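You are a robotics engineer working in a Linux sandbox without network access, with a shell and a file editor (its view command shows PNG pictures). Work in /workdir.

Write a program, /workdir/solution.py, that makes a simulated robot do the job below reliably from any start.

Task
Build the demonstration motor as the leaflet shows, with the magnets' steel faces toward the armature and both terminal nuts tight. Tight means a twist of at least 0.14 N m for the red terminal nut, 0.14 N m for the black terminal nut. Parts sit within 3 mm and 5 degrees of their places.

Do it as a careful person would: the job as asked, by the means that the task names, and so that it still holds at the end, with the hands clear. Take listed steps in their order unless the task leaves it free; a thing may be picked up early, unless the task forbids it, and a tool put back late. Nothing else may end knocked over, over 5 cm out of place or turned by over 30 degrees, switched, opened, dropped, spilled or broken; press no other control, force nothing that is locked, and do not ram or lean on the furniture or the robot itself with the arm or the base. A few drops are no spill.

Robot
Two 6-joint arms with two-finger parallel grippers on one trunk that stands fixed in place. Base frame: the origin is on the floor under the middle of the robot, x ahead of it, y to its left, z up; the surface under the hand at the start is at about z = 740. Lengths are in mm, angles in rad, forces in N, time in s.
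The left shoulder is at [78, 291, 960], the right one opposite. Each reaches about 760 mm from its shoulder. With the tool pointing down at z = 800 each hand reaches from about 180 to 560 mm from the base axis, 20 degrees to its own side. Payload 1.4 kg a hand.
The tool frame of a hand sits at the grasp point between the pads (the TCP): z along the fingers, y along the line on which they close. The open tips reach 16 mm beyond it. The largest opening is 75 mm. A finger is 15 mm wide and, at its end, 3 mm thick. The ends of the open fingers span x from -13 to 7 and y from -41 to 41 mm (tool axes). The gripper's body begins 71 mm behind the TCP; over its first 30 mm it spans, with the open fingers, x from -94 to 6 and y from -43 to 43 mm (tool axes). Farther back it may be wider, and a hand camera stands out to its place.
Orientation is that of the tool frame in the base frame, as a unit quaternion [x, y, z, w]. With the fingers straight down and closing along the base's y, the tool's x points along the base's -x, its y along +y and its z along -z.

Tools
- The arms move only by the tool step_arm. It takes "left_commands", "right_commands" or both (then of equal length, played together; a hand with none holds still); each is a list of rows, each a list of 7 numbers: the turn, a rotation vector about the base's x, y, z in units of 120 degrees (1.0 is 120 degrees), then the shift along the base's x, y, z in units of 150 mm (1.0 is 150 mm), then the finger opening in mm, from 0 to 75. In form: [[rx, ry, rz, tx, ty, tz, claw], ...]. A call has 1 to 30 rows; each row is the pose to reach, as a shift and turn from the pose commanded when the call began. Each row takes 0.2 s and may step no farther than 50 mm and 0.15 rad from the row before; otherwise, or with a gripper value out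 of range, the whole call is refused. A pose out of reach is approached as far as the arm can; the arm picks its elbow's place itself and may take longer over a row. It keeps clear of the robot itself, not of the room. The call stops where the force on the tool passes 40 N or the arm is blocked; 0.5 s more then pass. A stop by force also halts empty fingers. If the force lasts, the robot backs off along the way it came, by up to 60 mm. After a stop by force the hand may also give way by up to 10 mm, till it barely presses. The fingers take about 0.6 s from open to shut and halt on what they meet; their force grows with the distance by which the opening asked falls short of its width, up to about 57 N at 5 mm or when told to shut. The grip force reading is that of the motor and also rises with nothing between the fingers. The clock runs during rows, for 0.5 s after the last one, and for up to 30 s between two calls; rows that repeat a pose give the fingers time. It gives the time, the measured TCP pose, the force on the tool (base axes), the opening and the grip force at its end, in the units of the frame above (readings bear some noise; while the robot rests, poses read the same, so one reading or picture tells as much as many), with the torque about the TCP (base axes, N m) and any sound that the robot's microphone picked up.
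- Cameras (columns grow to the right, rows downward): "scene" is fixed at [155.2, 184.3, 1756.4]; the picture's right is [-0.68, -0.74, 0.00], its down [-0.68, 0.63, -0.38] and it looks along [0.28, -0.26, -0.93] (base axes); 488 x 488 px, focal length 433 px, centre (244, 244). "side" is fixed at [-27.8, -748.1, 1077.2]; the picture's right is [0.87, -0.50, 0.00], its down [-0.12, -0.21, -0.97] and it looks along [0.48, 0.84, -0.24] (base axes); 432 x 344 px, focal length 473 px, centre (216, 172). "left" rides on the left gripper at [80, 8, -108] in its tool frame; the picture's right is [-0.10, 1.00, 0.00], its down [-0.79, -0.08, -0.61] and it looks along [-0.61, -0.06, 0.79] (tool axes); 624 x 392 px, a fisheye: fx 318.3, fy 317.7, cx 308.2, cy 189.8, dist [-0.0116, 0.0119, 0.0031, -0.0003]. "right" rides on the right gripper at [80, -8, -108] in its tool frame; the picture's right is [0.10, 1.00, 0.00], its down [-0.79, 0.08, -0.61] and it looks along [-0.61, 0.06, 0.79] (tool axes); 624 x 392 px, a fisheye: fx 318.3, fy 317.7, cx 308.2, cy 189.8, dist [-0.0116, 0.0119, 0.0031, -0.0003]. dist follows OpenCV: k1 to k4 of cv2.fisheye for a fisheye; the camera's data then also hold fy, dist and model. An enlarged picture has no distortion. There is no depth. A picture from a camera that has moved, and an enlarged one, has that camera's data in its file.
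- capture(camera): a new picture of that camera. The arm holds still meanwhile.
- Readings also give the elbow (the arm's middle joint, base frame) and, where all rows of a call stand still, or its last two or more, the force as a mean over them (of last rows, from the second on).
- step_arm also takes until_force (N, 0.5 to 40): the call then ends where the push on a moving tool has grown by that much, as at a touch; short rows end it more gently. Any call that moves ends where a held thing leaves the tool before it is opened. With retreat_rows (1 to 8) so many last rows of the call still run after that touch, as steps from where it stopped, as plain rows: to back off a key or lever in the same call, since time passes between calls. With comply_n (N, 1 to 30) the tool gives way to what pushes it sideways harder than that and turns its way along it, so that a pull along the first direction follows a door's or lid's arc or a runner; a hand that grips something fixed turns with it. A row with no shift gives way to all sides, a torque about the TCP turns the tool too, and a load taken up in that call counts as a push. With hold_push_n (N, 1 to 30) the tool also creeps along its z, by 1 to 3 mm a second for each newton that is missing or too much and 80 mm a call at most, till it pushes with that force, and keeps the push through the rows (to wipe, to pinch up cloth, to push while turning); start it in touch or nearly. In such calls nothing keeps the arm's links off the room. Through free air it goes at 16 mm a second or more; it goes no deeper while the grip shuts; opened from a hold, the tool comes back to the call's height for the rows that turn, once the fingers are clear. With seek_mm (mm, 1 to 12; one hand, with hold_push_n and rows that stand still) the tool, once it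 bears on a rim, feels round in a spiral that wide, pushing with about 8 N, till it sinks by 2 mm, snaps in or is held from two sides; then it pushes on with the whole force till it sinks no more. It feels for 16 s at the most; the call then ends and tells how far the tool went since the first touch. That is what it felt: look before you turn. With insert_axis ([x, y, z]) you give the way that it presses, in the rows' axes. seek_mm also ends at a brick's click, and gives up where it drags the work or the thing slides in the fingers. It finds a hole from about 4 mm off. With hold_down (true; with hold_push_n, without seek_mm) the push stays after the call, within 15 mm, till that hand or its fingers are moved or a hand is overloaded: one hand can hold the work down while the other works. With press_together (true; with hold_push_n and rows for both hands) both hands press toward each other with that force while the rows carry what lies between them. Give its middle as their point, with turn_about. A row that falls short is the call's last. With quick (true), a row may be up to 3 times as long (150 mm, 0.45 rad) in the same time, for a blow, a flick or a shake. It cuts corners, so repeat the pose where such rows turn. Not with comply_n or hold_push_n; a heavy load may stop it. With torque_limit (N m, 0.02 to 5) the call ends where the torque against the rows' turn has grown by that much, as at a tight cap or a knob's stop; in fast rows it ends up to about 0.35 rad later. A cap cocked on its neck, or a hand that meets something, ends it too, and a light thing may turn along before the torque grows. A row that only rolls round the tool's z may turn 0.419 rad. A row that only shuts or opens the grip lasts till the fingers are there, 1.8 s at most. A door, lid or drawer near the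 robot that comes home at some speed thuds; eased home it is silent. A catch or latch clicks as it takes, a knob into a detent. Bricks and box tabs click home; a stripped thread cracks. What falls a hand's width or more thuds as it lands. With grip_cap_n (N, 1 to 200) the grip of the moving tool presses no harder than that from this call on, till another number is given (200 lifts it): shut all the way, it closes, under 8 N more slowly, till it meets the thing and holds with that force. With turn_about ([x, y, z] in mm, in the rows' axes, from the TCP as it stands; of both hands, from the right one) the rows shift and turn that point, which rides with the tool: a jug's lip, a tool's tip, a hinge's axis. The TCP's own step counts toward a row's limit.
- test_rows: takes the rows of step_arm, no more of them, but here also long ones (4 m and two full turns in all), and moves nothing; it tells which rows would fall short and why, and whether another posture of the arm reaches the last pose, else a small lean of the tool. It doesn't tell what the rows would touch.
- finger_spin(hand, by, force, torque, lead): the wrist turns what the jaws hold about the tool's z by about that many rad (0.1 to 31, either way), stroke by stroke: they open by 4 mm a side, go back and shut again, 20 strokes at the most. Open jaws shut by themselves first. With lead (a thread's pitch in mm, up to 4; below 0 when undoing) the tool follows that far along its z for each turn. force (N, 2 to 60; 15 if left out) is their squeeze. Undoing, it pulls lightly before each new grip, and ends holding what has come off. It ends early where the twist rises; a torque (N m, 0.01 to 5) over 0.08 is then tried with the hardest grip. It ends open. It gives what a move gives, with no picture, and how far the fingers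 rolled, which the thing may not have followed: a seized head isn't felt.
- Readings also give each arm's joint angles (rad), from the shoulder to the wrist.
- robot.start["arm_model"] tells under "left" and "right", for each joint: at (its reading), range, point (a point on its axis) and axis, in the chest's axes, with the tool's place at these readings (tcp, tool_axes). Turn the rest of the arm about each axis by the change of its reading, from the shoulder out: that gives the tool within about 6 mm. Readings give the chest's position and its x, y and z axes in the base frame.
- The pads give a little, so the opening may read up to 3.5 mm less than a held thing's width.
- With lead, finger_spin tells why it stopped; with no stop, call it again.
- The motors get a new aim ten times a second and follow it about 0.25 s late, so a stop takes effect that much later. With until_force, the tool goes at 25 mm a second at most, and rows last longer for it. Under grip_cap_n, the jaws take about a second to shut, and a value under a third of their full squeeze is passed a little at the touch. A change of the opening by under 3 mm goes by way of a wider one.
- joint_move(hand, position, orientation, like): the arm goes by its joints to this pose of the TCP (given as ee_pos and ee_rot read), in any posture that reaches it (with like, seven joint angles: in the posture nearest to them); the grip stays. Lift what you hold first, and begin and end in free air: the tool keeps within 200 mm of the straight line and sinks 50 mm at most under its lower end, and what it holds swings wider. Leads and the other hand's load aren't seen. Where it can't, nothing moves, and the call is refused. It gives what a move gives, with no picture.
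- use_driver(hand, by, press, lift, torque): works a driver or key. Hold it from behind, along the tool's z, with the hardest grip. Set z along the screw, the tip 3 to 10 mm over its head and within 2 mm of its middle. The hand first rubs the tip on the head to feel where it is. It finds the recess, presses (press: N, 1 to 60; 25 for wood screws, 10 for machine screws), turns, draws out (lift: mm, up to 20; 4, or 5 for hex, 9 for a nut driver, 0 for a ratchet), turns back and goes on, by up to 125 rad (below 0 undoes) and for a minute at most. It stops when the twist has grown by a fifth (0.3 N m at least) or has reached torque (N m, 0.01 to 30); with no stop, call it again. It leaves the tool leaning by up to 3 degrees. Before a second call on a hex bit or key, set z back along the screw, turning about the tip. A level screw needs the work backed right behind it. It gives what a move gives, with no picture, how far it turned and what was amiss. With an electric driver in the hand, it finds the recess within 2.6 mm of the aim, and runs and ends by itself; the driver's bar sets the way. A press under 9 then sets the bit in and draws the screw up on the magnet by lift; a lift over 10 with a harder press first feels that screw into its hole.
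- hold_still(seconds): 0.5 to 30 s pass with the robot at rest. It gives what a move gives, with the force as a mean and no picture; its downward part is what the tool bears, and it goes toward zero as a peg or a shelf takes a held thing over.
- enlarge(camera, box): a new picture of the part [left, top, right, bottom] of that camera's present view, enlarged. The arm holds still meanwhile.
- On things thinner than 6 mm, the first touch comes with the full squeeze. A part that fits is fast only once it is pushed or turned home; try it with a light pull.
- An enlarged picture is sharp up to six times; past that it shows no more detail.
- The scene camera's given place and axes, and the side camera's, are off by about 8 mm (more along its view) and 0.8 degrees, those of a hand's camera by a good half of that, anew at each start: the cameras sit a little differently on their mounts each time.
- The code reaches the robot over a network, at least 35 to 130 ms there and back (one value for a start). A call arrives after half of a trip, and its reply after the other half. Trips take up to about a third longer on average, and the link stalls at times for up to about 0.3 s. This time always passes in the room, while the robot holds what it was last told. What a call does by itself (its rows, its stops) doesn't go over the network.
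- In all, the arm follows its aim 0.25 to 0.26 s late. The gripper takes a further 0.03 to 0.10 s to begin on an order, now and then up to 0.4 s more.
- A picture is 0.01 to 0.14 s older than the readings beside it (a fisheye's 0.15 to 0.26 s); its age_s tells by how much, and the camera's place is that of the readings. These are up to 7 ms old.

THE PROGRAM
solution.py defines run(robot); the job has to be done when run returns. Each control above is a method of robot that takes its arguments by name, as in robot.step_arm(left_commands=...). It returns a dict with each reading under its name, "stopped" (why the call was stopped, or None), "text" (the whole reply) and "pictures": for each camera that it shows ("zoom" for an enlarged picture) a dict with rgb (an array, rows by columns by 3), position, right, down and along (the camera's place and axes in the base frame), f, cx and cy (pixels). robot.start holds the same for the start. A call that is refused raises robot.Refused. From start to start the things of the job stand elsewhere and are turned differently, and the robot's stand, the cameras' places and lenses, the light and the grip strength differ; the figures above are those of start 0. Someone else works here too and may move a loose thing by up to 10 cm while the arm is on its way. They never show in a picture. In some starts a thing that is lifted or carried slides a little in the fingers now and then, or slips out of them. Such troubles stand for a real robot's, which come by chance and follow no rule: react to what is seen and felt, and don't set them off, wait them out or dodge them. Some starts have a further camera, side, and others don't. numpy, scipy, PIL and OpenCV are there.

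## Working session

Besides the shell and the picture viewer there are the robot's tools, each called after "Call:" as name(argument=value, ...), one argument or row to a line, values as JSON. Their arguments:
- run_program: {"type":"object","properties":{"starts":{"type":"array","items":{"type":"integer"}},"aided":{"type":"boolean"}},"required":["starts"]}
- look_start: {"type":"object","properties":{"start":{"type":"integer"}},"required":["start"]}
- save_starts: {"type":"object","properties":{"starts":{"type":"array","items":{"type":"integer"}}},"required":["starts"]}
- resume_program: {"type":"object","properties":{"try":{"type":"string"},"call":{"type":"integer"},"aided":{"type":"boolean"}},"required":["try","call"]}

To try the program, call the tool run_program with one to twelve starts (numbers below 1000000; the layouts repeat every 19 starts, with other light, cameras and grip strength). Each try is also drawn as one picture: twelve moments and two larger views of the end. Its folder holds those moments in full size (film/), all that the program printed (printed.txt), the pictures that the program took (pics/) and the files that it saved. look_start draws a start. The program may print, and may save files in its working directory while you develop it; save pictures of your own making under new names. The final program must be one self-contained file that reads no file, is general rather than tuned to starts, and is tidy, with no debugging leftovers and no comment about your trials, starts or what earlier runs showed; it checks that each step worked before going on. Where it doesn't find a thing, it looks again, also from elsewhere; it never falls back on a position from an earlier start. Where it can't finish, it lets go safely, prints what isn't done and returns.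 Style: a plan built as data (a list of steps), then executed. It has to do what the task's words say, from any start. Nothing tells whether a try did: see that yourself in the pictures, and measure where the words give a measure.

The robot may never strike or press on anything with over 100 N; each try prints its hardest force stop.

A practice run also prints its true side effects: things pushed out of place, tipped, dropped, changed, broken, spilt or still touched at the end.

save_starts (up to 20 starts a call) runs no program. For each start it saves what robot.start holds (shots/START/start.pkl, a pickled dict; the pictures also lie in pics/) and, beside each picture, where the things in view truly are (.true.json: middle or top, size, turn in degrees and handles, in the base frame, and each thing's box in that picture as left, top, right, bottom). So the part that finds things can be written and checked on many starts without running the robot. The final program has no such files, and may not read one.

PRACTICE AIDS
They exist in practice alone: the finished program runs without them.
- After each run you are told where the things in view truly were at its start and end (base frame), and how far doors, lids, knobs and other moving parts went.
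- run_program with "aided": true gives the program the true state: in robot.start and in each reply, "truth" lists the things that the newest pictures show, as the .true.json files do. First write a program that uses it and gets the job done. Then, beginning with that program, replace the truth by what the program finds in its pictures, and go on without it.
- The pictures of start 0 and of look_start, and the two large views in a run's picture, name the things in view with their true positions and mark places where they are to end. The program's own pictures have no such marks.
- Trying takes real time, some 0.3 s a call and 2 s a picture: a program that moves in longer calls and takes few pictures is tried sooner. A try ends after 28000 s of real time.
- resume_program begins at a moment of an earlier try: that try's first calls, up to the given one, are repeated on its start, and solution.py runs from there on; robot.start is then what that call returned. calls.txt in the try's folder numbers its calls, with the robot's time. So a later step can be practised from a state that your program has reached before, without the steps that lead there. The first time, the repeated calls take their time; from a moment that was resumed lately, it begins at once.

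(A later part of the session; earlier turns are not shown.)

```bash
cd /workdir && cat src/a_kin.py src/b_shape.py
```

```text
import numpy as np
import cv2
from scipy import ndimage
from scipy.spatial.transform import Rotation

HANDS = ('left', 'right')
TABLE = 740.0
UP = np.array([0.0, 0.0, 1.0])


# ----------------------------------------------------------------------------
# Rigid poses (4 x 4 matrices, mm)
# ----------------------------------------------------------------------------

def pose(p=(0, 0, 0), rot=None):
    T = np.eye(4)
    T[:3, 3] = p
    if rot is not None:
        T[:3, :3] = rot
    return T


def turn(v):
    return Rotation.from_rotvec(v).as_matrix()


def turn_of(rot):
    return Rotation.from_matrix(rot).as_rotvec()


def flat(x, y, yaw, z=TABLE):
    return pose((x, y, z), turn((0, 0, yaw)))


def yaw_of(T):
    return np.arctan2(T[1, 0] - T[0, 1], T[0, 0] + T[1, 1])


def inv(T):
    out = np.zeros_like(T)
    rot = np.swapaxes(T[..., :3, :3], -1, -2)
    out[..., :3, :3] = rot
    out[..., :3, 3] = -(rot @ T[..., :3, 3:])[..., 0]
    out[..., 3, 3] = 1
    return out


def apply(T, pts):
    return np.asarray(pts, float) @ np.swapaxes(T[..., :3, :3], -1, -2) + (
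        T[:3, 3] if T.ndim == 2 else T[..., None, :3, 3])


def nudge(v):
    """The pose of a shift v[:3] and a turn v[3:]."""
    return pose(v[:3], turn(v[3:]))


def gap(A, B):
    """The shift and turn, in A's own axes, that lead from A to B."""
    D = inv(A) @ B
    return np.r_[D[:3, 3], turn_of(D[:3, :3])]


def lifted(T, dz):
    out = T.copy()
    out[..., 2, 3] += dz
    return out


def wrap(a):
    return (a + np.pi) % (2 * np.pi) - np.pi


def unit(v):
    v = np.asarray(v, float)
    return v / np.maximum(np.linalg.norm(v, axis=-1, keepdims=True), 1e-12)


def tool_rot(yaw, lean=0.0, roll=0.0):
    """Fingers down, the camera behind as seen along yaw; lean tips the fingers forward."""
    return turn((0, 0, yaw)) @ turn((0, -lean, 0)) @ turn((roll, 0, 0)) @ np.diag([-1.0, 1.0, -1.0])


# ----------------------------------------------------------------------------
# Arm kinematics
# ----------------------------------------------------------------------------

class Chain:
    """The six moving joints of an arm, from the robot's own description."""

    MOVING = [0, 1, 3, 4, 5, 6]

    def __init__(self, model, chest):
        self.axes = unit(np.array(model['axis'])[self.MOVING])
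        self.points = np.array(model['point'], float)[self.MOVING] + chest
        self.range = np.array(model['range'])[self.MOVING]
        self.home = pose(np.array(model['tcp']) + chest,
                         Rotation.from_matrix(np.array(model['tool_axes']).T).as_matrix())
        for j, angle in enumerate(np.array(model['at'])[self.MOVING]):
            back = self.joint(j, -angle)
            self.axes[j + 1:] = self.axes[j + 1:] @ back[:3, :3].T
            self.points[j + 1:] = apply(back, self.points[j + 1:])
            self.home = back @ self.home
        self.axes = np.round(self.axes)
        self.home[:3, :3] = np.round(self.home[:3, :3])
        p = self.points
        self.foot = np.array([p[0, 0], p[0, 1], p[1, 2]])
        wrist = np.array([p[5, 0], p[4, 1], p[4, 2]])
        self.tool_offset = apply(inv(self.home), wrist)
        self.shoulder_out = p[1, 0] - p[0, 0]
        self.links = [np.linalg.norm(v) for v in (p[2] - p[1], p[3] - p[2], wrist - p[3])]
        self.crook = np.arctan2(p[2, 0] - p[3, 0], p[3, 2] - p[2, 2])

    def joint(self, j, angle):
        rot = turn(self.axes[j] * angle)
        return pose(self.points[j] - rot @ self.points[j], rot)

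    def frames(self, q):
        out = [np.eye(4)]
        for j in range(6):
            out.append(out[-1] @ self.joint(j, q[j]))
        return out

    def forward(self, q):
        return self.frames(q)[-1] @ self.home

    def jacobian(self, q):
        """Shift of the TCP and turn of the tool, in base axes, for each joint."""
        frames = self.frames(q)
        tcp = (frames[-1] @ self.home)[:3, 3]
        axes = np.array([frames[j][:3, :3] @ self.axes[j] for j in range(6)])
        points = np.array([apply(frames[j], self.points[j]) for j in range(6)])
        return np.c_[np.cross(axes, tcp - points), axes].T

    def inverse(self, T):
        """Elbow-up joint angles for poses T, and how far (rad) they keep from the nearest limit."""
        x, z = T[..., :3, 0], T[..., :3, 2]
        w = T[..., :3, 3] + T[..., :3, :3] @ self.tool_offset - self.foot
        heading = np.arctan2(w[..., 1], w[..., 0])
        c, s = np.cos(heading), np.sin(heading)
        side = self.axes[0, 2]
        z_out, z_across = c * z[..., 0] + s * z[..., 1], c * z[..., 1] - s * z[..., 0]
        pitch = np.arctan2(z_out, z[..., 2]) % (2 * np.pi)
        q5 = np.arccos(np.clip(side * z_across, -1, 1))
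        hinge = np.stack([np.cos(pitch) * c, np.cos(pitch) * s, -np.sin(pitch)], -1)
        q6 = side * np.arctan2((np.cross(hinge, x) * z).sum(-1), (hinge * x).sum(-1))
        a, b, d = self.links
        out = np.hypot(w[..., 0], w[..., 1]) - self.shoulder_out - d * np.sin(pitch)
        up = w[..., 2] - d * np.cos(pitch)
        cos_bend = (out ** 2 + up ** 2 - a * a - b * b) / (2 * a * b)
        bend = np.arccos(np.clip(cos_bend, -1, 1))
        q2 = np.arctan2(out, up) - np.arctan2(b * np.sin(bend), a + b * np.cos(bend))
        q3 = bend + self.crook
        q = np.stack([side * heading, q2, q3, pitch - q2 - q3, q5, q6], -1)
        room = np.minimum(q - self.range[:, 0], self.range[:, 1] - q).min(-1)
        return q, np.minimum(room, 0.5 * (bend - 0.25) + np.minimum(1 - cos_bend, 0))


# ----------------------------------------------------------------------------
# Shapes: unions of convex solids, with the edges that a camera can see on them
# ----------------------------------------------------------------------------

CREASE, CONTOUR, DRAWN = range(3)
ALONG_X = np.array([[0.0, 0, 1], [1, 0, 0], [0, 1, 0]])
ALONG_Y = np.array([[0.0, 1, 0], [0, 0, 1], [1, 0, 0]])


def ring(radius, count=32, x=0.0, y=0.0):
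    a = np.arange(count) * 2 * np.pi / count
    return np.c_[x + radius * np.cos(a), y + radius * np.sin(a)]


def oblong(x0, x1, y0, y1):
    return np.array([[x0, y0], [x1, y0], [x1, y1], [x0, y1]], float)


def rounded(half_x, half_y, radius):
    a = np.linspace(0, np.pi / 2, 5)
    return np.vstack([np.c_[sx * (half_x - radius) + radius * np.cos(a + k * np.pi / 2),
                            sy * (half_y - radius) + radius * np.sin(a + k * np.pi / 2)]
                      for k, (sx, sy) in enumerate(((1, 1), (-1, 1), (-1, -1), (1, -1)))])


class Shape:
    def __init__(self):
        self.solids, self.faces, self.lines, self.marks = [], [], [], []

    def solid(self, low, high, paint, edges='all'):
        """A convex solid between two outlines with matching corners; edges: 'all', 'contour' or 'none'."""
        n = len(low)
        middle = (low.mean(0) + high.mean(0)) / 2
        polygons = [np.array([low[i], low[(i + 1) % n], high[(i + 1) % n], high[i]]) for i in range(n)]
        polygons += [low, high]
        normals = []
        for polygon in polygons:
            normal = unit(np.cross(polygon, np.roll(polygon, -1, 0)).sum(0))
            normals.append(normal * np.sign(normal @ (polygon.mean(0) - middle)))
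            self.faces.append((polygon, normals[-1], paint))
        corners = np.vstack([low, high])
        normals = np.array(normals)
        self.solids.append((normals, (corners @ normals.T).max(0), corners, paint))
        for i in range(n if edges != 'none' else 0):
            j = (i + 1) % n
            smooth = edges == 'contour' or normals[i] @ normals[j] > 0.88
            self.lines.append((low[j], high[j], normals[i], normals[j], CONTOUR if smooth else CREASE))
            if edges == 'all':
                self.lines += [(low[i], low[j], normals[i], normals[n], CREASE),
                               (high[i], high[j], normals[i], normals[n + 1], CREASE)]
        return self

    def prism(self, outline, z0, z1, paint, axes=np.eye(3), top=None, edges='all'):
        top = outline if top is None else top
        return self.solid(np.c_[outline, np.full(len(outline), z0)] @ axes.T,
                          np.c_[top, np.full(len(top), z1)] @ axes.T, paint, edges)

    def box(self, x0, x1, y0, y1, z0, z1, paint, edges='all'):
        return self.prism(oblong(x0, x1, y0, y1), z0, z1, paint, edges=edges)

    def mark(self, outline, z, paint=None, facing=1.0):
        """An outline drawn on a level face: a label, or the rim of a hole."""
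        points = np.c_[outline, np.full(len(outline), z)]
        self.lines += [(a, b, UP * facing, UP * facing, DRAWN) for a, b in zip(points, np.roll(points, -1, 0))]
        if paint:
            self.marks.append((points, UP * facing, paint))
        return self

    def paint_at(self, points):
        """For each point the index of the paint of the solid it lies in, or -1."""
        found = np.full(points.shape[:-1], -1)
        paints = [solid[3] for solid in self.solids]
        for normals, offsets, _, paint in self.solids:
            found[(points @ normals.T < offsets).all(-1)] = paints.index(paint)
        return found

    def finish(self):
        """Strews points along the edges, leaving out those hidden in or flush with a neighbour."""
        rows = []
        for a, b, n1, n2, kind in self.lines:
            length = np.linalg.norm(b - a)
            count = max(1, int(length / 1.2))
            for s in (np.arange(count) + 0.5) / count:
                if count < 4 or 0.9 < s * length < length - 0.9:
                    rows.append(np.r_[a + s * (b - a), (b - a) / length, n1, n2, kind])
        rows = np.array(rows).reshape(-1, 13)
        p, t, n1, n2, kind = rows[:, :3], rows[:, 3:6], rows[:, 6:9], rows[:, 9:12], rows[:, 12]
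        angles = (np.arange(8) + 0.5) * np.pi / 4
        around = n1[:, None] * np.cos(angles)[:, None] + np.cross(t, n1)[:, None] * np.sin(angles)[:, None]
        paints = self.paint_at(p[:, None] + 0.1 * around)
        filled = (paints >= 0).sum(1)
        one_paint = ((paints < 0) | (paints == paints.max(1, keepdims=True))).all(1)
        flush = (filled == 4) & one_paint & ((n1 * n2).sum(1) < 0.3)
        keep = (kind == DRAWN) | ((filled < 7) & ~flush)
        self.p, self.t, self.n1, self.n2, self.smooth = (v[keep] for v in (p, t, n1, n2, kind == CONTOUR))
        self.corners = np.vstack([solid[2] for solid in self.solids])
        self.middle = (self.corners.min(0) + self.corners.max(0)) / 2
        self.radius = np.linalg.norm(self.corners - self.middle, axis=1).max()
        return self

    def hides(self, eye, points, grow=0.0):
        """Which of the points this shape hides from the eye (both in the shape's own axes)."""
        hidden = np.zeros(len(points), bool)
        rays = points - eye
        for normals, offsets, _, _ in self.solids:
            room = offsets + grow - normals @ eye
            rate = rays @ normals.T
            reach = room / np.where(np.abs(rate) < 1e-9, 1e-9, rate)
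            enter = np.where(rate <= -1e-9, reach, 0).max(1)
            leave = np.where(rate > -1e-9, reach, 1).min(1)
            hidden |= enter < np.minimum(leave, 1)
        return hidden

    def distance(self, points):
        """A lower bound of the distance from the points to the shape."""
        return np.min([(points @ normals.T - offsets).max(-1) for normals, offsets, _, _ in self.solids], 0)


# ----------------------------------------------------------------------------
# Pictures, and fitting a shape's edges to them
# ----------------------------------------------------------------------------

class Picture:
    """An enlarged (undistorted) picture; self.T is where its camera is thought to be."""

    def __init__(self, data):
        self.rgb = np.asarray(data['rgb'])
        self.f, self.centre = data['f'], np.array([data['cx'], data['cy']]) - 0.5
        axes = np.array([data['right'], data['down'], data['along']], float).T
        self.told = pose(data['position'], Rotation.from_matrix(axes).as_matrix())
        self.T = self.told
        self.size = np.array(self.rgb.shape[1::-1])
        self.soft = cv2.GaussianBlur(self.rgb.astype(np.float32), (0, 0), 0.7)

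    def project(self, points):
        return points[..., :2] / np.maximum(points[..., 2:], 1.0) * self.f + self.centre

    def pixel(self, points):
        return self.project(apply(inv(self.T), points))

    def shows(self, uv, margin=0):
        return ((uv >= margin) & (uv <= self.size - 1 - margin)).all(-1)

    def on_level(self, uv, z):
        rays = np.c_[(np.atleast_2d(uv) - self.centre) / self.f, np.ones(len(np.atleast_2d(uv)))] @ self.T[:3, :3].T
        return self.T[:3, 3] + rays * ((z - self.T[2, 3]) / np.minimum(rays[:, 2], -1e-3))[:, None]


def seen_edges(picture, shape, T, others=(), most=260):
    """The shape's edge points in view at pose T: indices, pixels, normals, and how a nudge moves them."""
    C = inv(picture.T) @ T
    eye = inv(C)[:3, 3]
    sight = unit(eye - shape.p)
    f1, f2 = (sight * shape.n1).sum(1), (sight * shape.n2).sum(1)
    keep = np.where(shape.smooth, f1 * f2 <= 0, np.maximum(f1, f2) > 0.03)
    ahead = apply(C, shape.p)
    keep &= (ahead[:, 2] > 20) & picture.shows(picture.project(ahead), 4)
    keep &= np.abs((sight * shape.t).sum(1)) < 0.97
    index = np.flatnonzero(keep)
    index = index[~shape.hides(eye, shape.p[index] + 0.05 * sight[index], -0.04)]
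    for other, place, grow in others:
        relative = inv(place) @ T
        index = index[~other.hides(apply(relative, eye), apply(relative, shape.p[index] + 0.3 * sight[index]), grow)]
    if len(index) > most:
        index = index[np.linspace(0, len(index) - 1, most).astype(int)]
    P = ahead[index]
    uv = picture.project(P)
    along = unit(picture.project(apply(C, shape.p[index] + 0.1 * shape.t[index])) - uv)
    normal = np.c_[-along[:, 1], along[:, 0]]
    slope = np.c_[normal, -(normal * P[:, :2]).sum(1) / P[:, 2]] * (picture.f / P[:, 2:]) @ C[:3, :3]
    return index, uv, normal, np.c_[slope, np.cross(shape.p[index], slope)]


def edge_strength(picture, uv, normal, reach, blur):
    """How strong an edge is met along each normal, at whole pixels from -reach to reach."""
    steps = np.arange(-reach - 1, reach + 2)
    along = np.c_[normal[:, 1], -normal[:, 0]]
    profile = 0
    for side in (-2.0, -1.0, 0.0, 1.0, 2.0):
        at = (uv + side * along)[:, None] + steps[:, None] * normal[:, None]
        profile = profile + cv2.remap(picture.soft, at.astype(np.float32), None, cv2.INTER_LINEAR,
                                      borderMode=cv2.BORDER_REPLICATE) / 5
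    if blur:
        profile = ndimage.gaussian_filter1d(profile, blur, axis=1, mode='nearest')
    change = np.linalg.norm(profile[:, 2:] - profile[:, :-2], axis=2) * (1 + blur / 2)
    level = ndimage.uniform_filter1d(np.linalg.norm(profile, axis=2), 9, axis=1)[:, 1:-1]
    return change, change / (level + 45)


def edge_peaks(picture, uv, normal, reach, blur):
    """The three best edges along each normal: their offsets in pixels, and their worth from 0 to 1."""
    change, strength = edge_strength(picture, uv, normal, reach, blur)
    left, mid, right = change[:, :-2], change[:, 1:-1], change[:, 2:]
    worth = strength[:, 1:-1] ** 2 / (strength[:, 1:-1] ** 2 + 0.07 ** 2)
    worth = np.where((mid >= left) & (mid > right), worth, 0)
    offset = np.arange(1 - reach, reach) + 0.5 * (left - right) / np.minimum(left - 2 * mid + right, -1e-6)
    best = np.argsort(-np.where(worth > 0, strength[:, 1:-1], 0), axis=1)[:, :3 if reach < 9 else 6]
    return np.take_along_axis(offset, best, 1), np.take_along_axis(worth, best, 1)


class Fit:
    """A fitted pose T, its covariance, what the pictures alone tell, and the share of edges met."""

    def __init__(self, T, cov, info=None, share=0.0, count=0):
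        self.T, self.cov, self.share, self.count = T, cov, share, count
        self.info = np.zeros((6, 6)) if info is None else info


def spread(shift, twist_deg):
    """A covariance from standard deviations (one or three each) in mm and degrees."""
    return np.diag(np.r_[np.broadcast_to(shift, 3), np.radians(np.broadcast_to(twist_deg, 3))] ** 2)


def carried(cov, T):
    """A covariance of nudges in one frame, as nudges in the frame that has pose T in it."""
    M = adjoint(inv(T))
    return M @ cov @ M.T


def adjoint(T):
    rot = T[:3, :3]
    return np.block([[rot, np.cross(T[:3, 3], rot.T).T], [np.zeros((3, 3)), rot]])


def search_edges(picture, shape, T, cov, others, rng):
    """The nudge, of those that the covariance allows, which lays most edges on edges in the picture."""
    _, uv, normal, slope = seen_edges(picture, shape, T, others, 170)
    if len(uv) < 12:
        return np.zeros(6)
    root = np.linalg.cholesky(cov + 1e-12 * np.eye(6))
    gain = slope @ root
    width = np.sqrt((gain ** 2).sum(1).mean())
    reach = int(np.clip(3.5 * width, 5, 70))
    offset, worth = edge_peaks(picture, uv, normal, reach, 0.8)
    cells = np.arange(-reach, reach + 1)
    rows = np.arange(len(uv))

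    def score(z, sigma):
        table = (worth[:, :, None] * np.exp(-0.5 * ((cells - offset[:, :, None]) / sigma) ** 2)).max(1)
        moved = np.clip(np.rint(z @ gain.T), -reach, reach).astype(int) + reach
        return table[rows, moved].mean(1) - 0.004 * (z ** 2).sum(1)

    def pull(z, sigma):
        miss = offset - (z @ gain.T)[:, :, None]
        weight = worth * np.exp(-0.5 * (miss / sigma) ** 2)
        best = weight.argmax(2)[..., None]
        miss, weight = np.take_along_axis(miss, best, 2)[..., 0], np.take_along_axis(weight, best, 2)[..., 0]
        weight = weight / (sigma ** 2 * 0.008 * len(uv))
        stiff = (gain.T * weight[:, None, :]) @ gain + np.eye(6)
        return z + np.linalg.solve(stiff, ((weight * miss) @ gain - z)[..., None])[..., 0]

    z = np.vstack([np.zeros(6), rng.normal(size=(2500, 6)) * 1.25])
    sigma = max(1.5, 0.25 * width)
    z = z[np.argsort(-score(z, sigma))[:60]]
    while True:
        for _ in range(4):
            z = pull(z, sigma)
        if sigma <= 1.0:
            return root @ z[np.argmax(score(z, 1.0))]
        sigma = max(1.0, sigma * 0.6)


def fit_edges(picture, shape, start, cov, others=(), centre=None):
    """Fits the pose of a shape that is expected at centre with that covariance, beginning at start."""
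    centre = start if centre is None else centre
    rng = np.random.default_rng(0)
    T = start @ nudge(search_edges(picture, shape, start, cov, others, rng))
    T = T @ nudge(search_edges(picture, shape, T, cov * 0.15, others, rng))
    prior = np.linalg.inv(cov + 1e-12 * np.eye(6))
    for sigma in (1.6, 1.0, 0.7):
        _, uv, normal, slope = seen_edges(picture, shape, T, others, 420)
        if len(uv) < 12:
            return Fit(centre, cov)
        offset, worth = edge_peaks(picture, uv, normal, 5, 0)
        step, off_centre = np.zeros(6), gap(centre, T)
        for _ in range(4):
            miss = offset - (slope @ step)[:, None]
            weight = worth / (1 + (miss / sigma) ** 2) ** 2
            best = weight.argmax(1)[:, None]
            miss, weight = np.take_along_axis(miss, best, 1)[:, 0], np.take_along_axis(weight, best, 1)[:, 0]
            scale = min(1.0, 60 / len(uv)) / 0.5 ** 2
            info = scale * (slope.T * weight) @ slope
            step = step + np.linalg.solve(info + prior, scale * (weight * miss) @ slope - prior @ (off_centre + step))
        T = T @ nudge(step)
    met = (worth * (np.abs(offset - (slope @ step)[:, None]) < 1.3)).max(1)
    return Fit(T, np.linalg.inv(info + prior), info, float(met.mean()), len(uv))
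```

```bash
cd /workdir && cat src/d_calib.py dev.py exphead.py parts1.py fing2.py
```

```text
# ----------------------------------------------------------------------------
# Calibration: one least-squares estimate of both arms, the cameras and the things on the table
# ----------------------------------------------------------------------------

LINK_MASSES = (1.24, 0.85, 0.46, 0.35, 0.75)
FLEX = np.radians([0.0, 0.04, 0.02, 0.45, 0.7, 0.0])
PLAY = np.radians(0.13)


class Estimate:
    """Unknown poses and joint offsets with their priors, and the sightings that tie them together."""

    def __init__(self):
        self.value, self.prior, self.weight, self.sightings = [], [], [], []
        self.cov = np.zeros((0, 0))

    def add(self, value, cov):
        self.value.append(value)
        self.prior.append(value)
        self.weight.append(np.linalg.inv(cov))
        self.cov = np.pad(self.cov, (0, 6))
        self.cov[-6:, -6:] = cov
        return len(self.value) - 1

    def relate(self, eye, thing):
        """The thing's pose as the eye should see it, and how that moves with the unknowns."""
        C, slopes, noise = eye(self)
        T, own = thing(self)
        back = adjoint(inv(T))
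        J = np.zeros((6, len(self.cov)))
        for sign, parts in ((-1, slopes), (1, own)):
            for k, M in parts.items():
                J[:, 6 * k:6 * k + 6] += sign * back @ M
        return inv(C) @ T, J, back @ noise @ back.T

    def expect(self, eye, thing):
        Z, J, noise = self.relate(eye, thing)
        return Z, J @ self.cov @ J.T + noise

    def learn(self, eye, thing, Z, info):
        self.sightings.append((eye, thing, Z, info))
        for _ in range(5):
            A, b = np.zeros_like(self.cov), np.zeros(len(self.cov))
            for k, (value, prior, weight) in enumerate(zip(self.value, self.prior, self.weight)):
                A[6 * k:6 * k + 6, 6 * k:6 * k + 6] = weight
                b[6 * k:6 * k + 6] = weight @ (prior - value if value.ndim == 1 else gap(value, prior))
            for eye, thing, Z, info in self.sightings:
                expected, J, noise = self.relate(eye, thing)
                W = np.linalg.solve(np.eye(6) + info @ noise, info)
                miss = gap(expected, Z)
                if Z is not self.sightings[-1][2]:
                    W = W / (1 + miss @ W @ miss / 40)
                A += J.T @ W @ J
                b += J.T @ W @ miss
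            self.cov = np.linalg.inv(A)
            step = (self.cov @ b).reshape(-1, 6)
            self.value = [v + s if v.ndim == 1 else v @ nudge(s) for v, s in zip(self.value, step)]
            if np.abs(step[:, 3:]).max() < 0.004:
                break

    def standing(self, T, cov):
        """A new unknown: the pose of a thing that stands still."""
        k = self.add(T, cov)
        return lambda est: (est.value[k], {k: adjoint(est.value[k])})

    def fixed_camera(self, told):
        k = self.add(told, spread((8, 8, 12), 0.9))
        return lambda est: (est.value[k], {k: adjoint(est.value[k])}, np.zeros((6, 6)))


class TrueArm:
    """Where an arm truly is for given motor angles."""

    def __init__(self, estimate, chain, mount):
        self.est, self.chain = estimate, chain
        self.root = estimate.add(pose(chain.foot), spread((4, 4, 2), (0.4, 0.5, 0.05)))
        self.offset = estimate.add(np.zeros(6), np.diag(np.radians([2.5, 1, 1, 2.5, 2, 2.5]) ** 2))
        self.mount = estimate.add(mount, spread((4.5, 4.5, 6), 0.45))

    def flex(self, q):
        """How far the joints give under the weight of the links."""
        chain, frames = self.chain, self.chain.frames(q)
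        p = chain.points
        centres = ((p[1] + p[2]) / 2, (p[2] + p[3]) / 2, p[4], p[5], p[5] + 50 * chain.home[:3, 2])
        weights = [(apply(frames[k + 2], c), 9.81e-3 * m) for k, (c, m) in enumerate(zip(centres, LINK_MASSES))]
        torque = np.zeros(6)
        for j in range(1, 5):
            axis, point = frames[j][:3, :3] @ chain.axes[j], apply(frames[j], p[j])
            torque[j] = -sum(w * np.cross(axis, c - point)[2] for c, w in weights[j - 1:])
        return FLEX * torque

    def stand(self):
        return self.est.value[self.root] @ pose(-self.chain.foot)

    def tool(self, q):
        return self.stand() @ self.chain.forward(q + self.flex(q) + self.est.value[self.offset])

    def angles(self, T):
        """The motor angles that bring the tool truly to T."""
        q = self.chain.inverse(inv(self.stand()) @ T)[0] - self.est.value[self.offset]
        return q - self.flex(q)

    def room(self, T):
        """For many true poses: rough motor angles, and their distance from the joints' limits."""
        q, room = self.chain.inverse(inv(self.stand()) @ T)
        q = q - self.est.value[self.offset]
        limits = self.chain.range
        return q, np.minimum(room, np.minimum(q - limits[:, 0], limits[:, 1] - q).min(-1))

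    def eye(self, q):
        """The hand's camera at these motor angles, for the estimate."""
        bent = q + self.flex(q)

        def camera(est):
            stand, frames = self.stand(), self.chain.frames(bent + est.value[self.offset])
            C = stand @ frames[-1] @ self.chain.home @ est.value[self.mount]
            joints = np.zeros((6, 6))
            for j in range(6):
                link = stand @ frames[j]
                axis = link[:3, :3] @ self.chain.axes[j]
                joints[:, j] = np.r_[np.cross(apply(link, self.chain.points[j]), axis), axis]
            own = adjoint(C)
            noise = own @ spread(0.4, 0.08) @ own.T + PLAY ** 2 * np.outer(joints[:, 0], joints[:, 0])
            return C, {self.root: adjoint(est.value[self.root]), self.offset: joints, self.mount: own}, noise
        return camera

    def own_eye(self, est):
        """The hand's camera in the tool's own frame."""
        C = est.value[self.mount]
        own = adjoint(C)
        return C, {self.mount: own}, own @ spread(0.1, 0.05) @ own.T
import sys,pickle,glob,time,os
src=''.join(open(f).read() for f in sorted(glob.glob('/workdir/src/*.py')))
exec(compile(src,'all','exec'),globals())
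from PIL import Image
np.set_printoptions(precision=2,suppress=True,linewidth=170)
def draw(pic,items,k=1,others=(),crop=None):
    im=cv2.resize(pic.rgb,None,fx=k,fy=k,interpolation=cv2.INTER_CUBIC)
    for sh,T in items:
        _,uv,n,_=seen_edges(pic,sh,T,others,5000)
        for u in (uv+.5)*k-.5:
            x,y=int(round(u[0])),int(round(u[1]))
            im[y:y+(1 if k<2 else 2),x:x+(1 if k<2 else 2)]=(0,255,255)
    return im
def tile(ims,cols,out='/workdir/pics/m.png',size=None):
    if size: ims=[cv2.resize(i,(size,int(size*i.shape[0]/i.shape[1])),interpolation=cv2.INTER_AREA) for i in ims]
    h=max(i.shape[0] for i in ims);w=max(i.shape[1] for i in ims)
    W=np.zeros((h*((len(ims)+cols-1)//cols),w*cols,3),np.uint8)
    for k,i in enumerate(ims): W[k//cols*h:k//cols*h+i.shape[0],k%cols*w:k%cols*w+i.shape[1]]=i
    Image.fromarray(W).save(out)
def rd(r,h): return pose(r[h+'_ee_pos'],Rotation.from_quat(r[h+'_ee_rot']).as_matrix())

import pickle, time
def run(robot):
    st=robot.start
    ch={h:Chain(st['arm_model'][h],np.array(st['chest position'])) for h in HANDS}
    rd=lambda r,h: pose(r[h+'_ee_pos'],Rotation.from_quat(r[h+'_ee_rot']).as_matrix())
    cmd={h:rd(st,h) for h in HANDS}
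    last={'r':st}
    log=[]
    def move(h,T,op=75):
        T0=cmd[h];dp=T[:3,3]-T0[:3,3]
        q0=ch[h].inverse(T0)[0];q1=ch[h].inverse(T)[0]
        n=int(max(1,np.ceil(np.linalg.norm(dp)/35),np.ceil(np.abs(q1-q0).sum()/0.13)))
        path=[ch[h].forward(q0+(q1-q0)*(i+1)/n) for i in range(n)]
        for i,P in enumerate(path): P[2,3]=max(P[2,3],min(T0[2,3],T[2,3]))
        path+=[T]*2
        while path:
            part,path=path[:28],path[28:]
            T0=cmd[h]
            rows=[list(turn_of(P[:3,:3]@T0[:3,:3].T)/np.radians(120))+list((P[:3,3]-T0[:3,3])/150)+[op] for P in part]
            r=robot.step_arm(**{h+'_commands':rows})
            cmd[h]=part[-1]
            if r['stopped']: print('STOP',r['stopped'])
        last['r']=r
        return r
    def pic(tag,cam,box=None):
        r=robot.capture(camera=cam) if box is None else robot.enlarge(camera=cam,box=box)
        p=r['pictures']['zoom' if box else cam]
        log.append(dict(tag=tag,cam=cam,box=box,pic=p,read={k:v for k,v in last['r'].items() if k not in('pictures','text','truth','arm_model')},cmd=dict(cmd)))
from geo import *
from cal5 import calibrate
est,arms=calibrate('004_start7')
am,things,log=pickle.load(open('runs/005_start7/log.pkl','rb'))
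def P(i):
    e=log[i];p=Picture(e['pic']);a=arms[e['cam']]
    p.T=a.tool(a.chain.inverse(rd(e['read'],e['cam']))[0])@est.value[a.mount];return p
def post(g):
    s=Shape();w=g['w']
    s.box(-g['t'],g['t'],-w,w,g['th'],g['nz'],'brass').box(-g['t'],g['t'],-9,9,0,g['th'],'brass')
    for k in (1,-1):
        o=np.array([[g['nw'],g['nz']],[w,g['nz']],[w,g['h']],[g['nt'],g['h']],[g['nw'],g['cz']]])*[k,1]
        s.prism(o,-g['t'],g['t'],'brass',ALONG_X)
    return s.finish()
def magnet(g):
    s=Shape()
    s.box(-g['w'],g['w'],g['by'],g['py'],g['fz'],g['h'],'red').box(-g['fw'],g['fw'],-g['ft'],g['ft'],0,g['fz'],'red').box(-g['pw'],g['pw'],g['py'],g['p1'],g['p0'],g['pz'],'steel')
    return s.finish()
def holder(g):
    s=Shape()
    s.prism(rounded(g['x'],g['y'],g['rc']),0,g['h'],'brown').mark(ring(g['hr'],24,0,g['hy']),g['h'])
    s.box(-g['lw'],g['lw'],g['l0'],g['l1'],g['h'],g['lh'],'copper').box(-g['lw'],g['lw'],g['f1'],g['l0'],g['h'],g['h']+g['ft'],'copper')
    return s.finish()
def nut(g):
    s=Shape()
    s.prism(ring(g['r'],32),g['kz'],14,'black').prism(ring(g['cr'],32),0,g['kz'],'black').mark(ring(g['hr'],24),14)
    return s.finish()
def arm(g):
    s=Shape()
    def rod(r,a,b,p,r2=None): s.prism(ring(r,24),a,b,p,ALONG_X,None if r2 is None else ring(r2,24))
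    rod(g['sr'],-g['L'],g['L'],'steel');rod(g['cr'],g['c0'],g['c1'],'iron');rod(g['mr'],g['m0'],g['m1'],'copper');rod(g['vr'],g['w1'],g['m0'],'brown')
    rod(g['wr'],g['c1'],g['w1'],'copper',g['wq']);rod(g['wq'],g['w0'],g['c0'],'copper',g['wr']);rod(g['kr'],g['k0'],g['k1'],'brass');rod(g['kr'],-g['k1'],-g['k0'],'brass')
    return s.finish()
def rack(g):
    return Shape().prism(rounded(g['x'],g['y'],g['rc']),0,g['h'],'black').finish()
def cradle(g):
    s=Shape().prism(rounded(g['x'],g['y'],2),0,g['h'],'black')
    for k in (1,-1):
        s.box(k*g['px']-g['pt'],k*g['px']+g['pt'],-g['pw'],g['pw'],g['h'],g['nz'],'black')
        for j in (1,-1): s.box(k*g['px']-g['pt'],k*g['px']+g['pt'],*sorted([j*g['pw'],j*g['nw']]),g['nz'],g['ph'],'black')
    return s.finish()
def plate(g):
    s=Shape().prism(rounded(g['x'],g['y'],2),0,g['h'],'black')
    for k in (1,-1): s.prism(ring(2,16,k*g['px']),g['h'],g['ph'],'black')
    return s.finish()
def T0(name,k=0,z=740,dy=0):
    t=[t for t in things if t['name']==name][k];return flat(*t['centre'][:2],np.radians(t['yaw']+dy),z)
RK=rack(dict(x=50,y=22,h=13,rc=3));TR=flat(520,150,-np.pi/2)
jobs=dict(
 rack=(rack,dict(x=50,y=22.5,h=16,rc=3),[],TR,range(0,9),()),
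 post=(post,dict(w=13,t=4,h=54,th=12.1,nz=43.5,nw=2.9,nt=4.9,cz=51),['h'],T0('bearing post',0,744),range(0,9),[(RK,TR,0)]),
 magnet=(magnet,dict(w=17.9,fw=18,ft=8,h=59.9,py=6.5,by=-7.9,fz=10,pw=17.5,p1=8,p0=11,pz=60),[],T0('red field magnet'),range(15,21),()),
 holder=(holder,dict(x=8,y=23,lh=44,rc=2,h=13,hr=2.9,hy=-14,lw=6,l0=22,l1=23,f1=5,ft=.6),[],T0('brush holder',1),range(24,31),()),
 nut=(nut,dict(r=9.8,kz=4,cr=7,hr=2.7),['r'],T0('black terminal nut'),range(31,36),()),
 arm=(arm,dict(L=78,sr=2.5,cr=20,c0=-37,c1=-7,mr=8,m0=22,m1=45,vr=5,kr=5,k0=55,k1=59,wr=18.5,wq=12,w1=1,w0=-45),['sr'],T0('armature',0,774),range(9,15),()),
 cradle=(cradle,dict(x=82,y=30,h=3,px=64,pt=4,pw=13,nw=3,nz=31,ph=42),[],T0('armature',0,740),range(9,15),()),
)
ims=[]
for n in (sys.argv[1:] or jobs):
    mk0,g,fixed,T,idx,oth=jobs[n]
    def mk(g):
        S=mk0(g);M=nudge(np.array([g['tx'],g['ty'],g['tz'],0,0,g['rz']/57.3]));S.p=apply(M,S.p)
        S.solids=[(nn@M[:3,:3].T,o+nn@M[:3,:3].T@M[:3,3],c,pt) for nn,o,c,pt in S.solids];return S
    g=dict(g,tx=0,ty=0,tz=0,rz=0)
    pics=[P(i) for i in idx]
    fs=[fit_edges(p,mk(g),T,spread((2,2,1),(.2,.2,.6)),oth) for p in pics]
    T=T@nudge(np.median([gap(T,f.T) for f in fs],0)*[1,1,0,0,0,1])
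    views=[dict(pic=p,T=f.T,anchor=T,others=oth,cov=spread(.5,.1),k=1) for p,f in zip(pics,fs)]
    g=refine(mk,g,[k for k in g if k not in fixed],views,iters=6,reach=12,sig0=7,verbose=False)
    g=refine(mk,g,[k for k in g if k not in fixed],views,iters=8,reach=6)
    S=mk(g)
    fs=[fit_edges(v['pic'],S,v['T'],spread((1,1,.5),(.2,.2,.6)),oth) for v in views]
    print(n,np.array([f.share for f in fs]),np.mean([gap(T,f.T) for f in fs],0)*[1,1,1,57,57,57])
    for k in ((0,2,3,4) if n in ('magnet','arm') else (2,4) if n in('holder','post') else ()):
        v=views[k];im=draw(v['pic'],[(S,v['T'])],others=oth);u=v['pic'].pixel(apply(v['T'],S.corners));c=(u.min(0)+u.max(0))/2;w=(u.max(0)-u.min(0)).max()*.6
        ims.append(cv2.resize(cv2.getRectSubPix(im,(int(2*w),int(2*w)),tuple(c)),(480,480)))
tile(ims,4)
from geo import *
from cal5 import calibrate
ZS=[16.3,13,8,0,-5,-12,-21,-31,-40]
def make(g,op):
    s=Shape()
    for k in (1,-1):
        lv=[]
        for i,z in enumerate(ZS):
            z=g['z0'] if i==0 else z
            y0=op/2+g['gap']+g['ts']*(16-z)/50;xb=g[f'b{i}'];xf=6.2
            lv.append(np.array([[xb,k*y0,z],[xf,k*y0,z],[xf,k*(op/2+g[f't{i}']),z],[xb,k*(op/2+0.6*g[f't{i}']),z]]))
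        for i in range(len(ZS)-1): s.solid(lv[i],lv[i+1],'dark','contour')
        s.lines.append((lv[0][0],lv[0][3],UP,np.array([-.75,0,.66]),CONTOUR));s.lines.append((lv[0][1],lv[0][2],UP,np.array([1.,0,0]),CONTOUR))
    return s.finish()
g=dict(z0=16.3,gap=0,ts=0)
for i,z in enumerate(ZS):
    g[f'b{i}']=np.interp(-z,[-16.3,0,21,31,39,47],[-5.5,-20,-40,-50,-60,-75]);g[f't{i}']=np.interp(-z,[-16.3,0,15,48],[2,5.5,10,21])
views=[]
for run,src in (('004_start7','005_start7'),('004_start7','004_start7'),('004_start9','004_start9')):
    est,arms=calibrate(run)
    am,things,log=pickle.load(open(f'runs/{src}/log.pkl','rb'))
    for i,e in enumerate(log):
        if e['tag']=='finger' and e['read'][e['cam']+'_opening']>5 or (e['tag']=='small' and i%14==0):
            p=Picture(e['pic']);p.T=est.value[arms[e['cam']].mount]
            views.append(dict(pic=p,op=e['read'][e['cam']+'_opening'],T=np.eye(4),key=(run,e['cam'])))
free=[k for k in g]
keys=sorted({v['key'] for v in views});Ts={k:np.eye(4) for k in keys}
for it in range(14):
    n=len(free);A=np.zeros((n+6*len(keys),)*2);b=np.zeros(len(A));A[:n,:n]=np.eye(n)*1.0
    for j,k in enumerate(keys):
        Pi=np.linalg.inv(spread(.6,.15));A[n+6*j:n+6*j+6,n+6*j:n+6*j+6]=Pi;b[n+6*j:n+6*j+6]=-Pi@gap(np.eye(4),Ts[k])
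    rs=[];sigma=max(.8,8*.7**it);cache={}
    for v in views:
        op=round(v['op'],1)
        if 'D' not in cache:
            S0=make(g,50);cache['D']=np.array([(lambda q:(q-S0.p)/1e-4 if len(q)==len(S0.p) else 0*S0.p)(make({**g,k:g[k]+1e-4},50).p) for k in free])
        S=make(g,op)
        if len(S.p)!=len(S0.p): continue
        idx,uv,nn,sl=seen_edges(v['pic'],S,Ts[v['key']],(),1500)
        off,w=edge_peaks(v['pic'],uv,nn,int(4+2*sigma),0);wt=w**2/(1+(off/sigma)**2)**2;r=off[np.arange(len(w)),wt.argmax(1)];wt=wt.max(1)
        J=np.zeros((len(r),len(A)));J[:,:n]=np.einsum('knd,nd->nk',cache['D'][:,idx],sl[:,:3]);j=keys.index(v['key']);J[:,n+6*j:n+6*j+6]=sl
        A+=(J.T*wt)@J;b+=J.T@(wt*r);rs.append(r[wt>.1])
    d=np.linalg.solve(A,b)
    for k,x in zip(free,d): g[k]+=x
    for j,k in enumerate(keys): Ts[k]=Ts[k]@nudge(d[n+6*j:n+6*j+6])
print(np.concatenate(rs).std(),{k:round(float(v),2) for k,v in g.items()})
for k in keys: print(k,gap(np.eye(4),Ts[k])*[1,1,1,57,57,57])
tile([draw(v['pic'],[(make(g,v['op']),Ts[v['key']])],2)[300:1000,100:1150] for v in (views[0],views[2])],2,size=900)
```

```bash
cd /workdir && cat cal1.py cal5.py geo.py exp2.py exp3.py; python3 -c "
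import json
print(json.dumps(json.load(open('shots/7/pics/000_scene.true.json')))[:2500])"; nproc; free -g
```

```text
from dev import *
G0=dict(H=18,hx=95,hy=70,rc=6,px=64,pw=4.3,pl=9.3,mx=-22,my=32,mw=18.5,ml=8.5,bx=34,by=32,bw=8.5,bl=23.5,dx1=-22,dx2=62,dy=55,dr=9,sy=46,sr=2,sh=41)
def make_base(g):
    s=Shape();H=g['H']
    s.prism(rounded(g['hx'],g['hy'],g['rc']),0,H,'wood')
    for k in (1,-1):
        s.mark(oblong(k*g['px']-g['pw'],k*g['px']+g['pw'],-g['pl'],g['pl']),H)
        s.mark(oblong(g['mx']-g['mw'],g['mx']+g['mw'],k*g['my']-g['ml'],k*g['my']+g['ml']),H)
        s.mark(oblong(g['bx']-g['bw'],g['bx']+g['bw'],k*g['by']-g['bl'],k*g['by']+g['bl']),H)
        s.mark(ring(g['dr'],32,g['dx1'],k*g['dy']),H);s.mark(ring(g['dr'],32,g['dx2'],k*g['dy']),H)
        s.prism(ring(g['sr'],16,g['bx'],k*g['sy']),H,g['sh'],'brass')
    return s.finish()
if __name__=='__main__':
  B=make_base(G0);print(len(B.p))
  for run in ('004_start7','004_start9'):
    am,things,log=pickle.load(open(f'runs/{run}/log.pkl','rb'))
    b=things[0];TB=flat(*b['centre'][:2],np.radians(b['yaw']))
    ims=[];out=[]
    for i,e in enumerate(log):
        p=Picture(e['pic'])
        t=time.time()
        best=None
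        if e['cam']=='scene': cov=spread((15,15,10),(1,1,2))
        else:
            cov=carried(spread(5,2.5),inv(p.T)@TB)+spread(8,1)
        starts=[TB]
        rng=np.random.default_rng(1)
        for k in range(12):
            st=TB if k==0 else TB@nudge(np.linalg.cholesky(cov)@rng.normal(size=6))
            f=fit_edges(p,B,st,cov,centre=TB)
            f2=fit_edges(p,B,f.T,spread(3,1.5))
            if best is None or f2.share>best.share: best=f2
            if best.share>.55: break
        out.append(best)
        if i%6==0: print(i,e['cam'],k,round(best.share,2),best.count,gap(TB,best.T)*[1,1,1,57.3,57.3,57.3],round(time.time()-t,1))
        if i%15==0: ims.append(draw(p,[(B,best.T)]))
    print(np.array([f.share for f in out]))
    pickle.dump([(f.T,f.cov,f.share) for f in out],open(f'runs/{run}/fits.pkl','wb'))
  tile(ims,3)
from dev import *
def calibrate(run,n=30,verbose=False):
    data=pickle.load(open('cal.pkl','rb'))
    st=pickle.load(open(f'shots/{run.split("start")[1]}/start.pkl','rb'))
    b=pickle.load(open(f'runs/{run}/log.pkl','rb'))[1][0];TB=flat(*b['centre'][:2],np.radians(b['yaw']))
    est=Estimate();arms={}
    base=est.standing(TB,spread((1,1,.05),(.02,.02,1)))
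    for h in HANDS:
        ch=Chain(st['arm_model'][h],np.array([0,0,960.]));rows=data[run,h]
        mount=inv(rd(st,h))@Picture(st['pictures'][h]).told
        a=arms[h]=TrueArm(est,ch,mount)
        for k in np.random.default_rng(0).permutation(30)[:n]:
            r=rows[k];q=ch.inverse(r['tool'])[0];Z=inv(r['C'])@TB
            e,c=est.expect(a.eye(q),base)
            if verbose: print(h,gap(e,Z)*[1,1,1,57,57,57],np.sqrt(np.diag(c))*[1,1,1,57,57,57])
            est.learn(a.eye(q),base,Z,np.linalg.inv(spread(.1,.06)))
    return est,arms
if __name__=='__main__':
    t=time.time();est,arms=calibrate('004_start7',7,True);print(time.time()-t)
    t=time.time();est,arms=calibrate('004_start7',30);print(time.time()-t)
    for h,a in arms.items(): print(np.degrees(est.value[a.offset]),gap(est.prior[a.mount],est.value[a.mount])*[1,1,1,57,57,57],gap(est.prior[a.root],est.value[a.root])*[1,1,1,57,57,57])
    pickle.dump(est.value,open('cal7.pkl','wb'))
from dev import *
def refine(make,g,free,views,iters=4,reach=6,pcov=None,verbose=True,sig0=3.0):
    """views: list of dict(pic,T,others,cov?)"""
    g=dict(g)
    for it in range(iters):
        for k in free: g[k]+=1e-7
        S=make(g);D=[]
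        for k in free:
            for eps in (1e-4,-1e-4):
                S2=make({**g,k:g[k]+eps})
                if len(S2.p)==len(S.p): break
            D.append((S2.p-S.p)/eps if len(S2.p)==len(S.p) else 0*S.p)
        D=np.array(D)
        A=np.eye(len(free))*0.3;b=np.zeros(len(free));rs=[]
        sigma=max(0.7,sig0*0.6**it)
        for v in views:
            idx,uv,n,sl=seen_edges(v['pic'],S,v['T'],v.get('others',()),1500)
            if len(idx)<20: continue
            off,w=edge_peaks(v['pic'],uv,n,reach,0)
            wt=w/(1+(off/sigma)**2)**2;j=wt.argmax(1);r=off[np.arange(len(j)),j];wt=wt.max(1)
            Jg=np.einsum('knd,nd->nk',D[:,idx],sl[:,:3])
            Pi=np.linalg.inv(v.get('cov',spread(3,2)))*v.get('k',0.25);Hpp=(sl.T*wt)@sl+Pi;Hpg=(sl.T*wt)@Jg
            K=np.linalg.solve(Hpp,np.c_[Hpg,sl.T@(wt*r)-(Pi@gap(v['anchor'],v['T']) if 'anchor' in v else 0)])
            A+=(Jg.T*wt)@Jg-Hpg.T@K[:,:-1];b+=Jg.T@(wt*r)-Hpg.T@K[:,-1]
            v['K']=K;rs.append(r[wt>.2])
        d=np.linalg.solve(A,b)
        for k,x in zip(free,d): g[k]+=x
        for v in views:
            if 'K' in v: v['T']=v['T']@nudge(v['K'][:,-1]-v['K'][:,:-1]@d)
    if verbose: print('rms',np.concatenate(rs).std().round(2),{k:round(float(g[k]),2) for k in free})
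    return g

import pickle, time
def run(robot):
    st=robot.start
    ch={h:Chain(st['arm_model'][h],np.array(st['chest position'])) for h in HANDS}
    rd=lambda r,h: pose(r[h+'_ee_pos'],Rotation.from_quat(r[h+'_ee_rot']).as_matrix())
    cmd={h:rd(st,h) for h in HANDS}
    last={'r':st}
    log=[]
    def move(h,T,op=75):
        T0=cmd[h];dp=T[:3,3]-T0[:3,3]
        q0=ch[h].inverse(T0)[0];q1=ch[h].inverse(T)[0]
        n=int(max(1,np.ceil(np.linalg.norm(dp)/35),np.ceil(np.abs(q1-q0).sum()/0.13)))
        path=[ch[h].forward(q0+(q1-q0)*(i+1)/n) for i in range(n)]
        for i,P in enumerate(path): P[2,3]=max(P[2,3],min(T0[2,3],T[2,3]))
        path+=[T]*2
        while path:
            part,path=path[:28],path[28:]
            T0=cmd[h]
            rows=[list(turn_of(P[:3,:3]@T0[:3,:3].T)/np.radians(120))+list((P[:3,3]-T0[:3,3])/150)+[op] for P in part]
            r=robot.step_arm(**{h+'_commands':rows})
            cmd[h]=part[-1]
            if r['stopped']: print('STOP',r['stopped'])
        last['r']=r
        return r
    def pic(tag,cam,box=None):
        r=robot.capture(camera=cam) if box is None else robot.enlarge(camera=cam,box=box)
        p=r['pictures']['zoom' if box else cam]
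        log.append(dict(tag=tag,cam=cam,box=box,pic=p,read={k:v for k,v in last['r'].items() if k not in('pictures','text','truth','arm_model')},cmd=dict(cmd)))
    things=st['truth']
    rng=np.random.default_rng(0)
    park={h:pose((200,s*520,950),tool_rot(s*0.9)) for h,s in zip(HANDS,(1,-1))}
    for h in HANDS: move(h,park[h])
    mount={h:inv(rd(st,h))@Picture(st['pictures'][h]).told for h in HANDS}
    def box_for(C,P,rad):
        v=apply(inv(C),P);th=np.arctan2(np.hypot(*v[:2]),v[2]);u=unit(v[:2])*th*318.3+[308.2,189.8]
        w=rad/np.linalg.norm(v)*318
        return [int(max(0,u[0]-w)),int(max(0,u[1]-w)),int(min(624,u[0]+w)),int(min(392,u[1]+w))]
    def views(h,P,n,tag,rad,zmin=835):
        poses=[];tries=0
        while len(poses)<n and tries<20000:
            tries+=1
            rot=tool_rot(rng.uniform(-3.1,3.1),rng.uniform(-.5,.6),rng.uniform(-.5,.5))
            look=rot@unit([-.33,0,1.])
            cam=P-look*rng.uniform(170,230)
            T=pose(cam-rot@[80,0,-108],rot)
            q,m=ch[h].inverse(T)
            if m>.06 and T[2,3]>zmin and 230<T[0,3]<680 and all(np.linalg.norm(look-l)>.33 for _,_,l in poses): poses.append((q[5],T,look))
        poses.sort(key=lambda a:a[0])
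        for _,T,_ in poses:
            move(h,T)
            pic(tag,h,box_for(T@mount[h],P,rad))
    get=lambda n,k=0:np.array([t for t in things if t['name']==n][k]['centre'])
    views('left',get('bearing post',0),6,'post',52)
    views('left',get('bearing post',0)+[0,-30,-10],3,'rack',90)
    views('left',get('armature'),6,'armature',105)
    move('left',park['left'])
    views('right',get('red field magnet'),6,'red',55)
    views('right',get('blue field magnet'),3,'blue',55)
    views('right',get('brush holder',1),7,'holder',50)
    views('right',get('black terminal nut'),5,'black',35)
    views('right',get('red terminal nut'),3,'rednut',35)
    views('right',np.array([520,-350,745]),2,'plate',80)
    for h in HANDS[::-1]:
        T=pose((330,330 if h=='left' else -450,900),tool_rot(0))
        for op in (75,50,25,12,0):
            move(h,T,op);move(h,T,op);pic('finger',h,[150,60,470,320])
        move(h,lifted(T,40));move(h,park[h])
    # the left camera looks at the right gripper
    Tl=pose((330,120,900),tool_rot(-np.pi/2,.45))
    move('left',Tl)
    for yaw,op in ((0,40),(np.pi/2,40),(2.4,40),(-1.1,40),(0,75)):
        T=pose((350,-90,870),tool_rot(yaw))
        move('right',T,op);move('right',T,op)
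        pic('grip','left',box_for(Tl@mount['left'],T[:3,3]+[0,0,60],150))
        pic('grip','side',[170,60,400,290])
    pickle.dump((st['arm_model'],things,log),open('log.pkl','wb'))
    things=st['truth']
    park={h:pose((200,s*520,950),tool_rot(s*0.9)) for h,s in zip(HANDS,(1,-1))}
    move('right',park['right'])
    sd=Picture(st['pictures']['side'])
    def box(P,rad):
        u=sd.pixel(P);w=rad*sd.f/np.linalg.norm(P-sd.T[:3,3]);return [int(max(0,u[0]-w)),int(max(0,u[1]-w)),int(min(432,u[0]+w)),int(min(344,u[1]+w))]
    pic('sidebase','side',box(np.array([398,-11,760.]),130))
    for yaw,lean,roll,op in ((0,0,.42,50),(0,0,.0,50),(-np.pi/2+.2,.42,0,50),(np.pi/2+.1,-.3,0,50),(0.6,0,.3,50),(-0.6,0,.3,50),(-np.pi/2+.2,.42,0,15)):
        T=pose((440,330,900),tool_rot(yaw,lean,roll))
        move('left',T,op);move('left',T,op)
        pic('grip','side',box(apply(T,[-25,0,-30]),75))
        pic('gripall','side',box(apply(T,[-10,0,-110]),170))
    pickle.dump((st['arm_model'],things,log),open('log.pkl','wb'))
{"time_s": 0.0, "things": [{"name": "motor base", "centre": [398.0, -11.0, 760.0], "size": [190.0, 140.0, 41.0], "yaw": 4.0, "tilt": 0, "foot_top_z": [740.0, 781.0], "box": [231, 238, 294, 319]}, {"name": "armature", "centre": [640.0, 165.0, 774.0], "size": [156.0, 40.0, 40.0], "yaw": -90.0, "tilt": 11, "foot_top_z": [751.0, 797.0], "box": [180, 166, 239, 183]}, {"name": "bearing post", "centre": [520.0, 180.0, 771.0], "size": [8.0, 26.0, 54.0], "yaw": -90.0, "tilt": 0, "foot_top_z": [744.0, 798.0], "box": [191, 208, 198, 225]}, {"name": "red field magnet", "centre": [508.0, -272.0, 770.0], "size": [36.0, 16.0, 60.0], "yaw": -46.0, "tilt": 0, "foot_top_z": [740.0, 800.0], "box": [364, 239, 386, 259]}, {"name": "brush holder", "centre": [618.0, -187.0, 762.0], "size":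 [16.0, 46.0, 44.0], "yaw": -8.0, "tilt": 0, "foot_top_z": [740.0, 784.0], "box": [333, 198, 352, 214]}, {"name": "bearing post", "centre": [520.0, 120.0, 771.0], "size": [8.0, 26.0, 54.0], "yaw": -90.0, "tilt": 0, "foot_top_z": [744.0, 798.0], "box": [215, 212, 221, 228]}, {"name": "blue field magnet", "centre": [396.0, -314.0, 770.0], "size": [36.0, 16.0, 60.0], "yaw": -153.0, "tilt": 0, "foot_top_z": [740.0, 800.0], "box": [381, 285, 400, 306]}, {"name": "brush holder", "centre": [559.0, -122.0, 762.0], "size": [16.0, 46.0, 44.0], "yaw": 11.0, "tilt": 0, "foot_top_z": [740.0, 784.0], "box": [305, 218, 325, 229]}, {"name": "red terminal nut", "centre": [551.0, -209.0, 747.0], "size": [20.0, 20.0, 14.0], "yaw": 174.0, "tilt": 0, "foot_top_z": [740.0, 754.0], "box": [344, 228, 353, 237]}, {"name": "black terminal nut", "centre": [474.0, -136.0, 747.0], "size": [20.0, 20.0, 14.0], "yaw": -135.0, "tilt": 0, "foot_top_z": [740.0, 754.0], "box": [313, 252, 322, 261]}]}
2
               total        used        free      shared  buff/cache   available
Mem:               3           0           3           0           0           3
Swap:              0           0           0
```

View /workdir/start0/pics/000_scene.png

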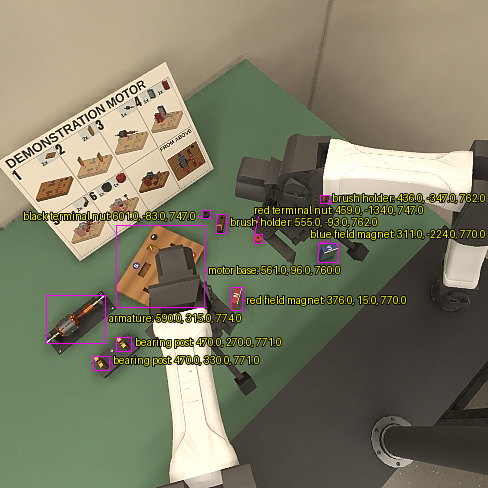

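```bash
cd /workdir && ls runs runs/008_start7 runs/008_start7/film | head -60; ls pics | head -40
```

```text
runs:
002_start7
003_start7
004_start7
004_start9
005_start7
006_start7
007_start7
008_start7

runs/008_start7:
calls.txt
film
film.png
log.pkl
pics
printed.txt
solution.py

runs/008_start7/film:
00_0s.png
01_9s.png
02_9s.png
03_19s.png
04_26s.png
05_26s.png
06_33s.png
07_33s.png
08_39s.png
09_44s.png
10_44s.png
11_46s.png
m.png
m1.png
m2.png
```

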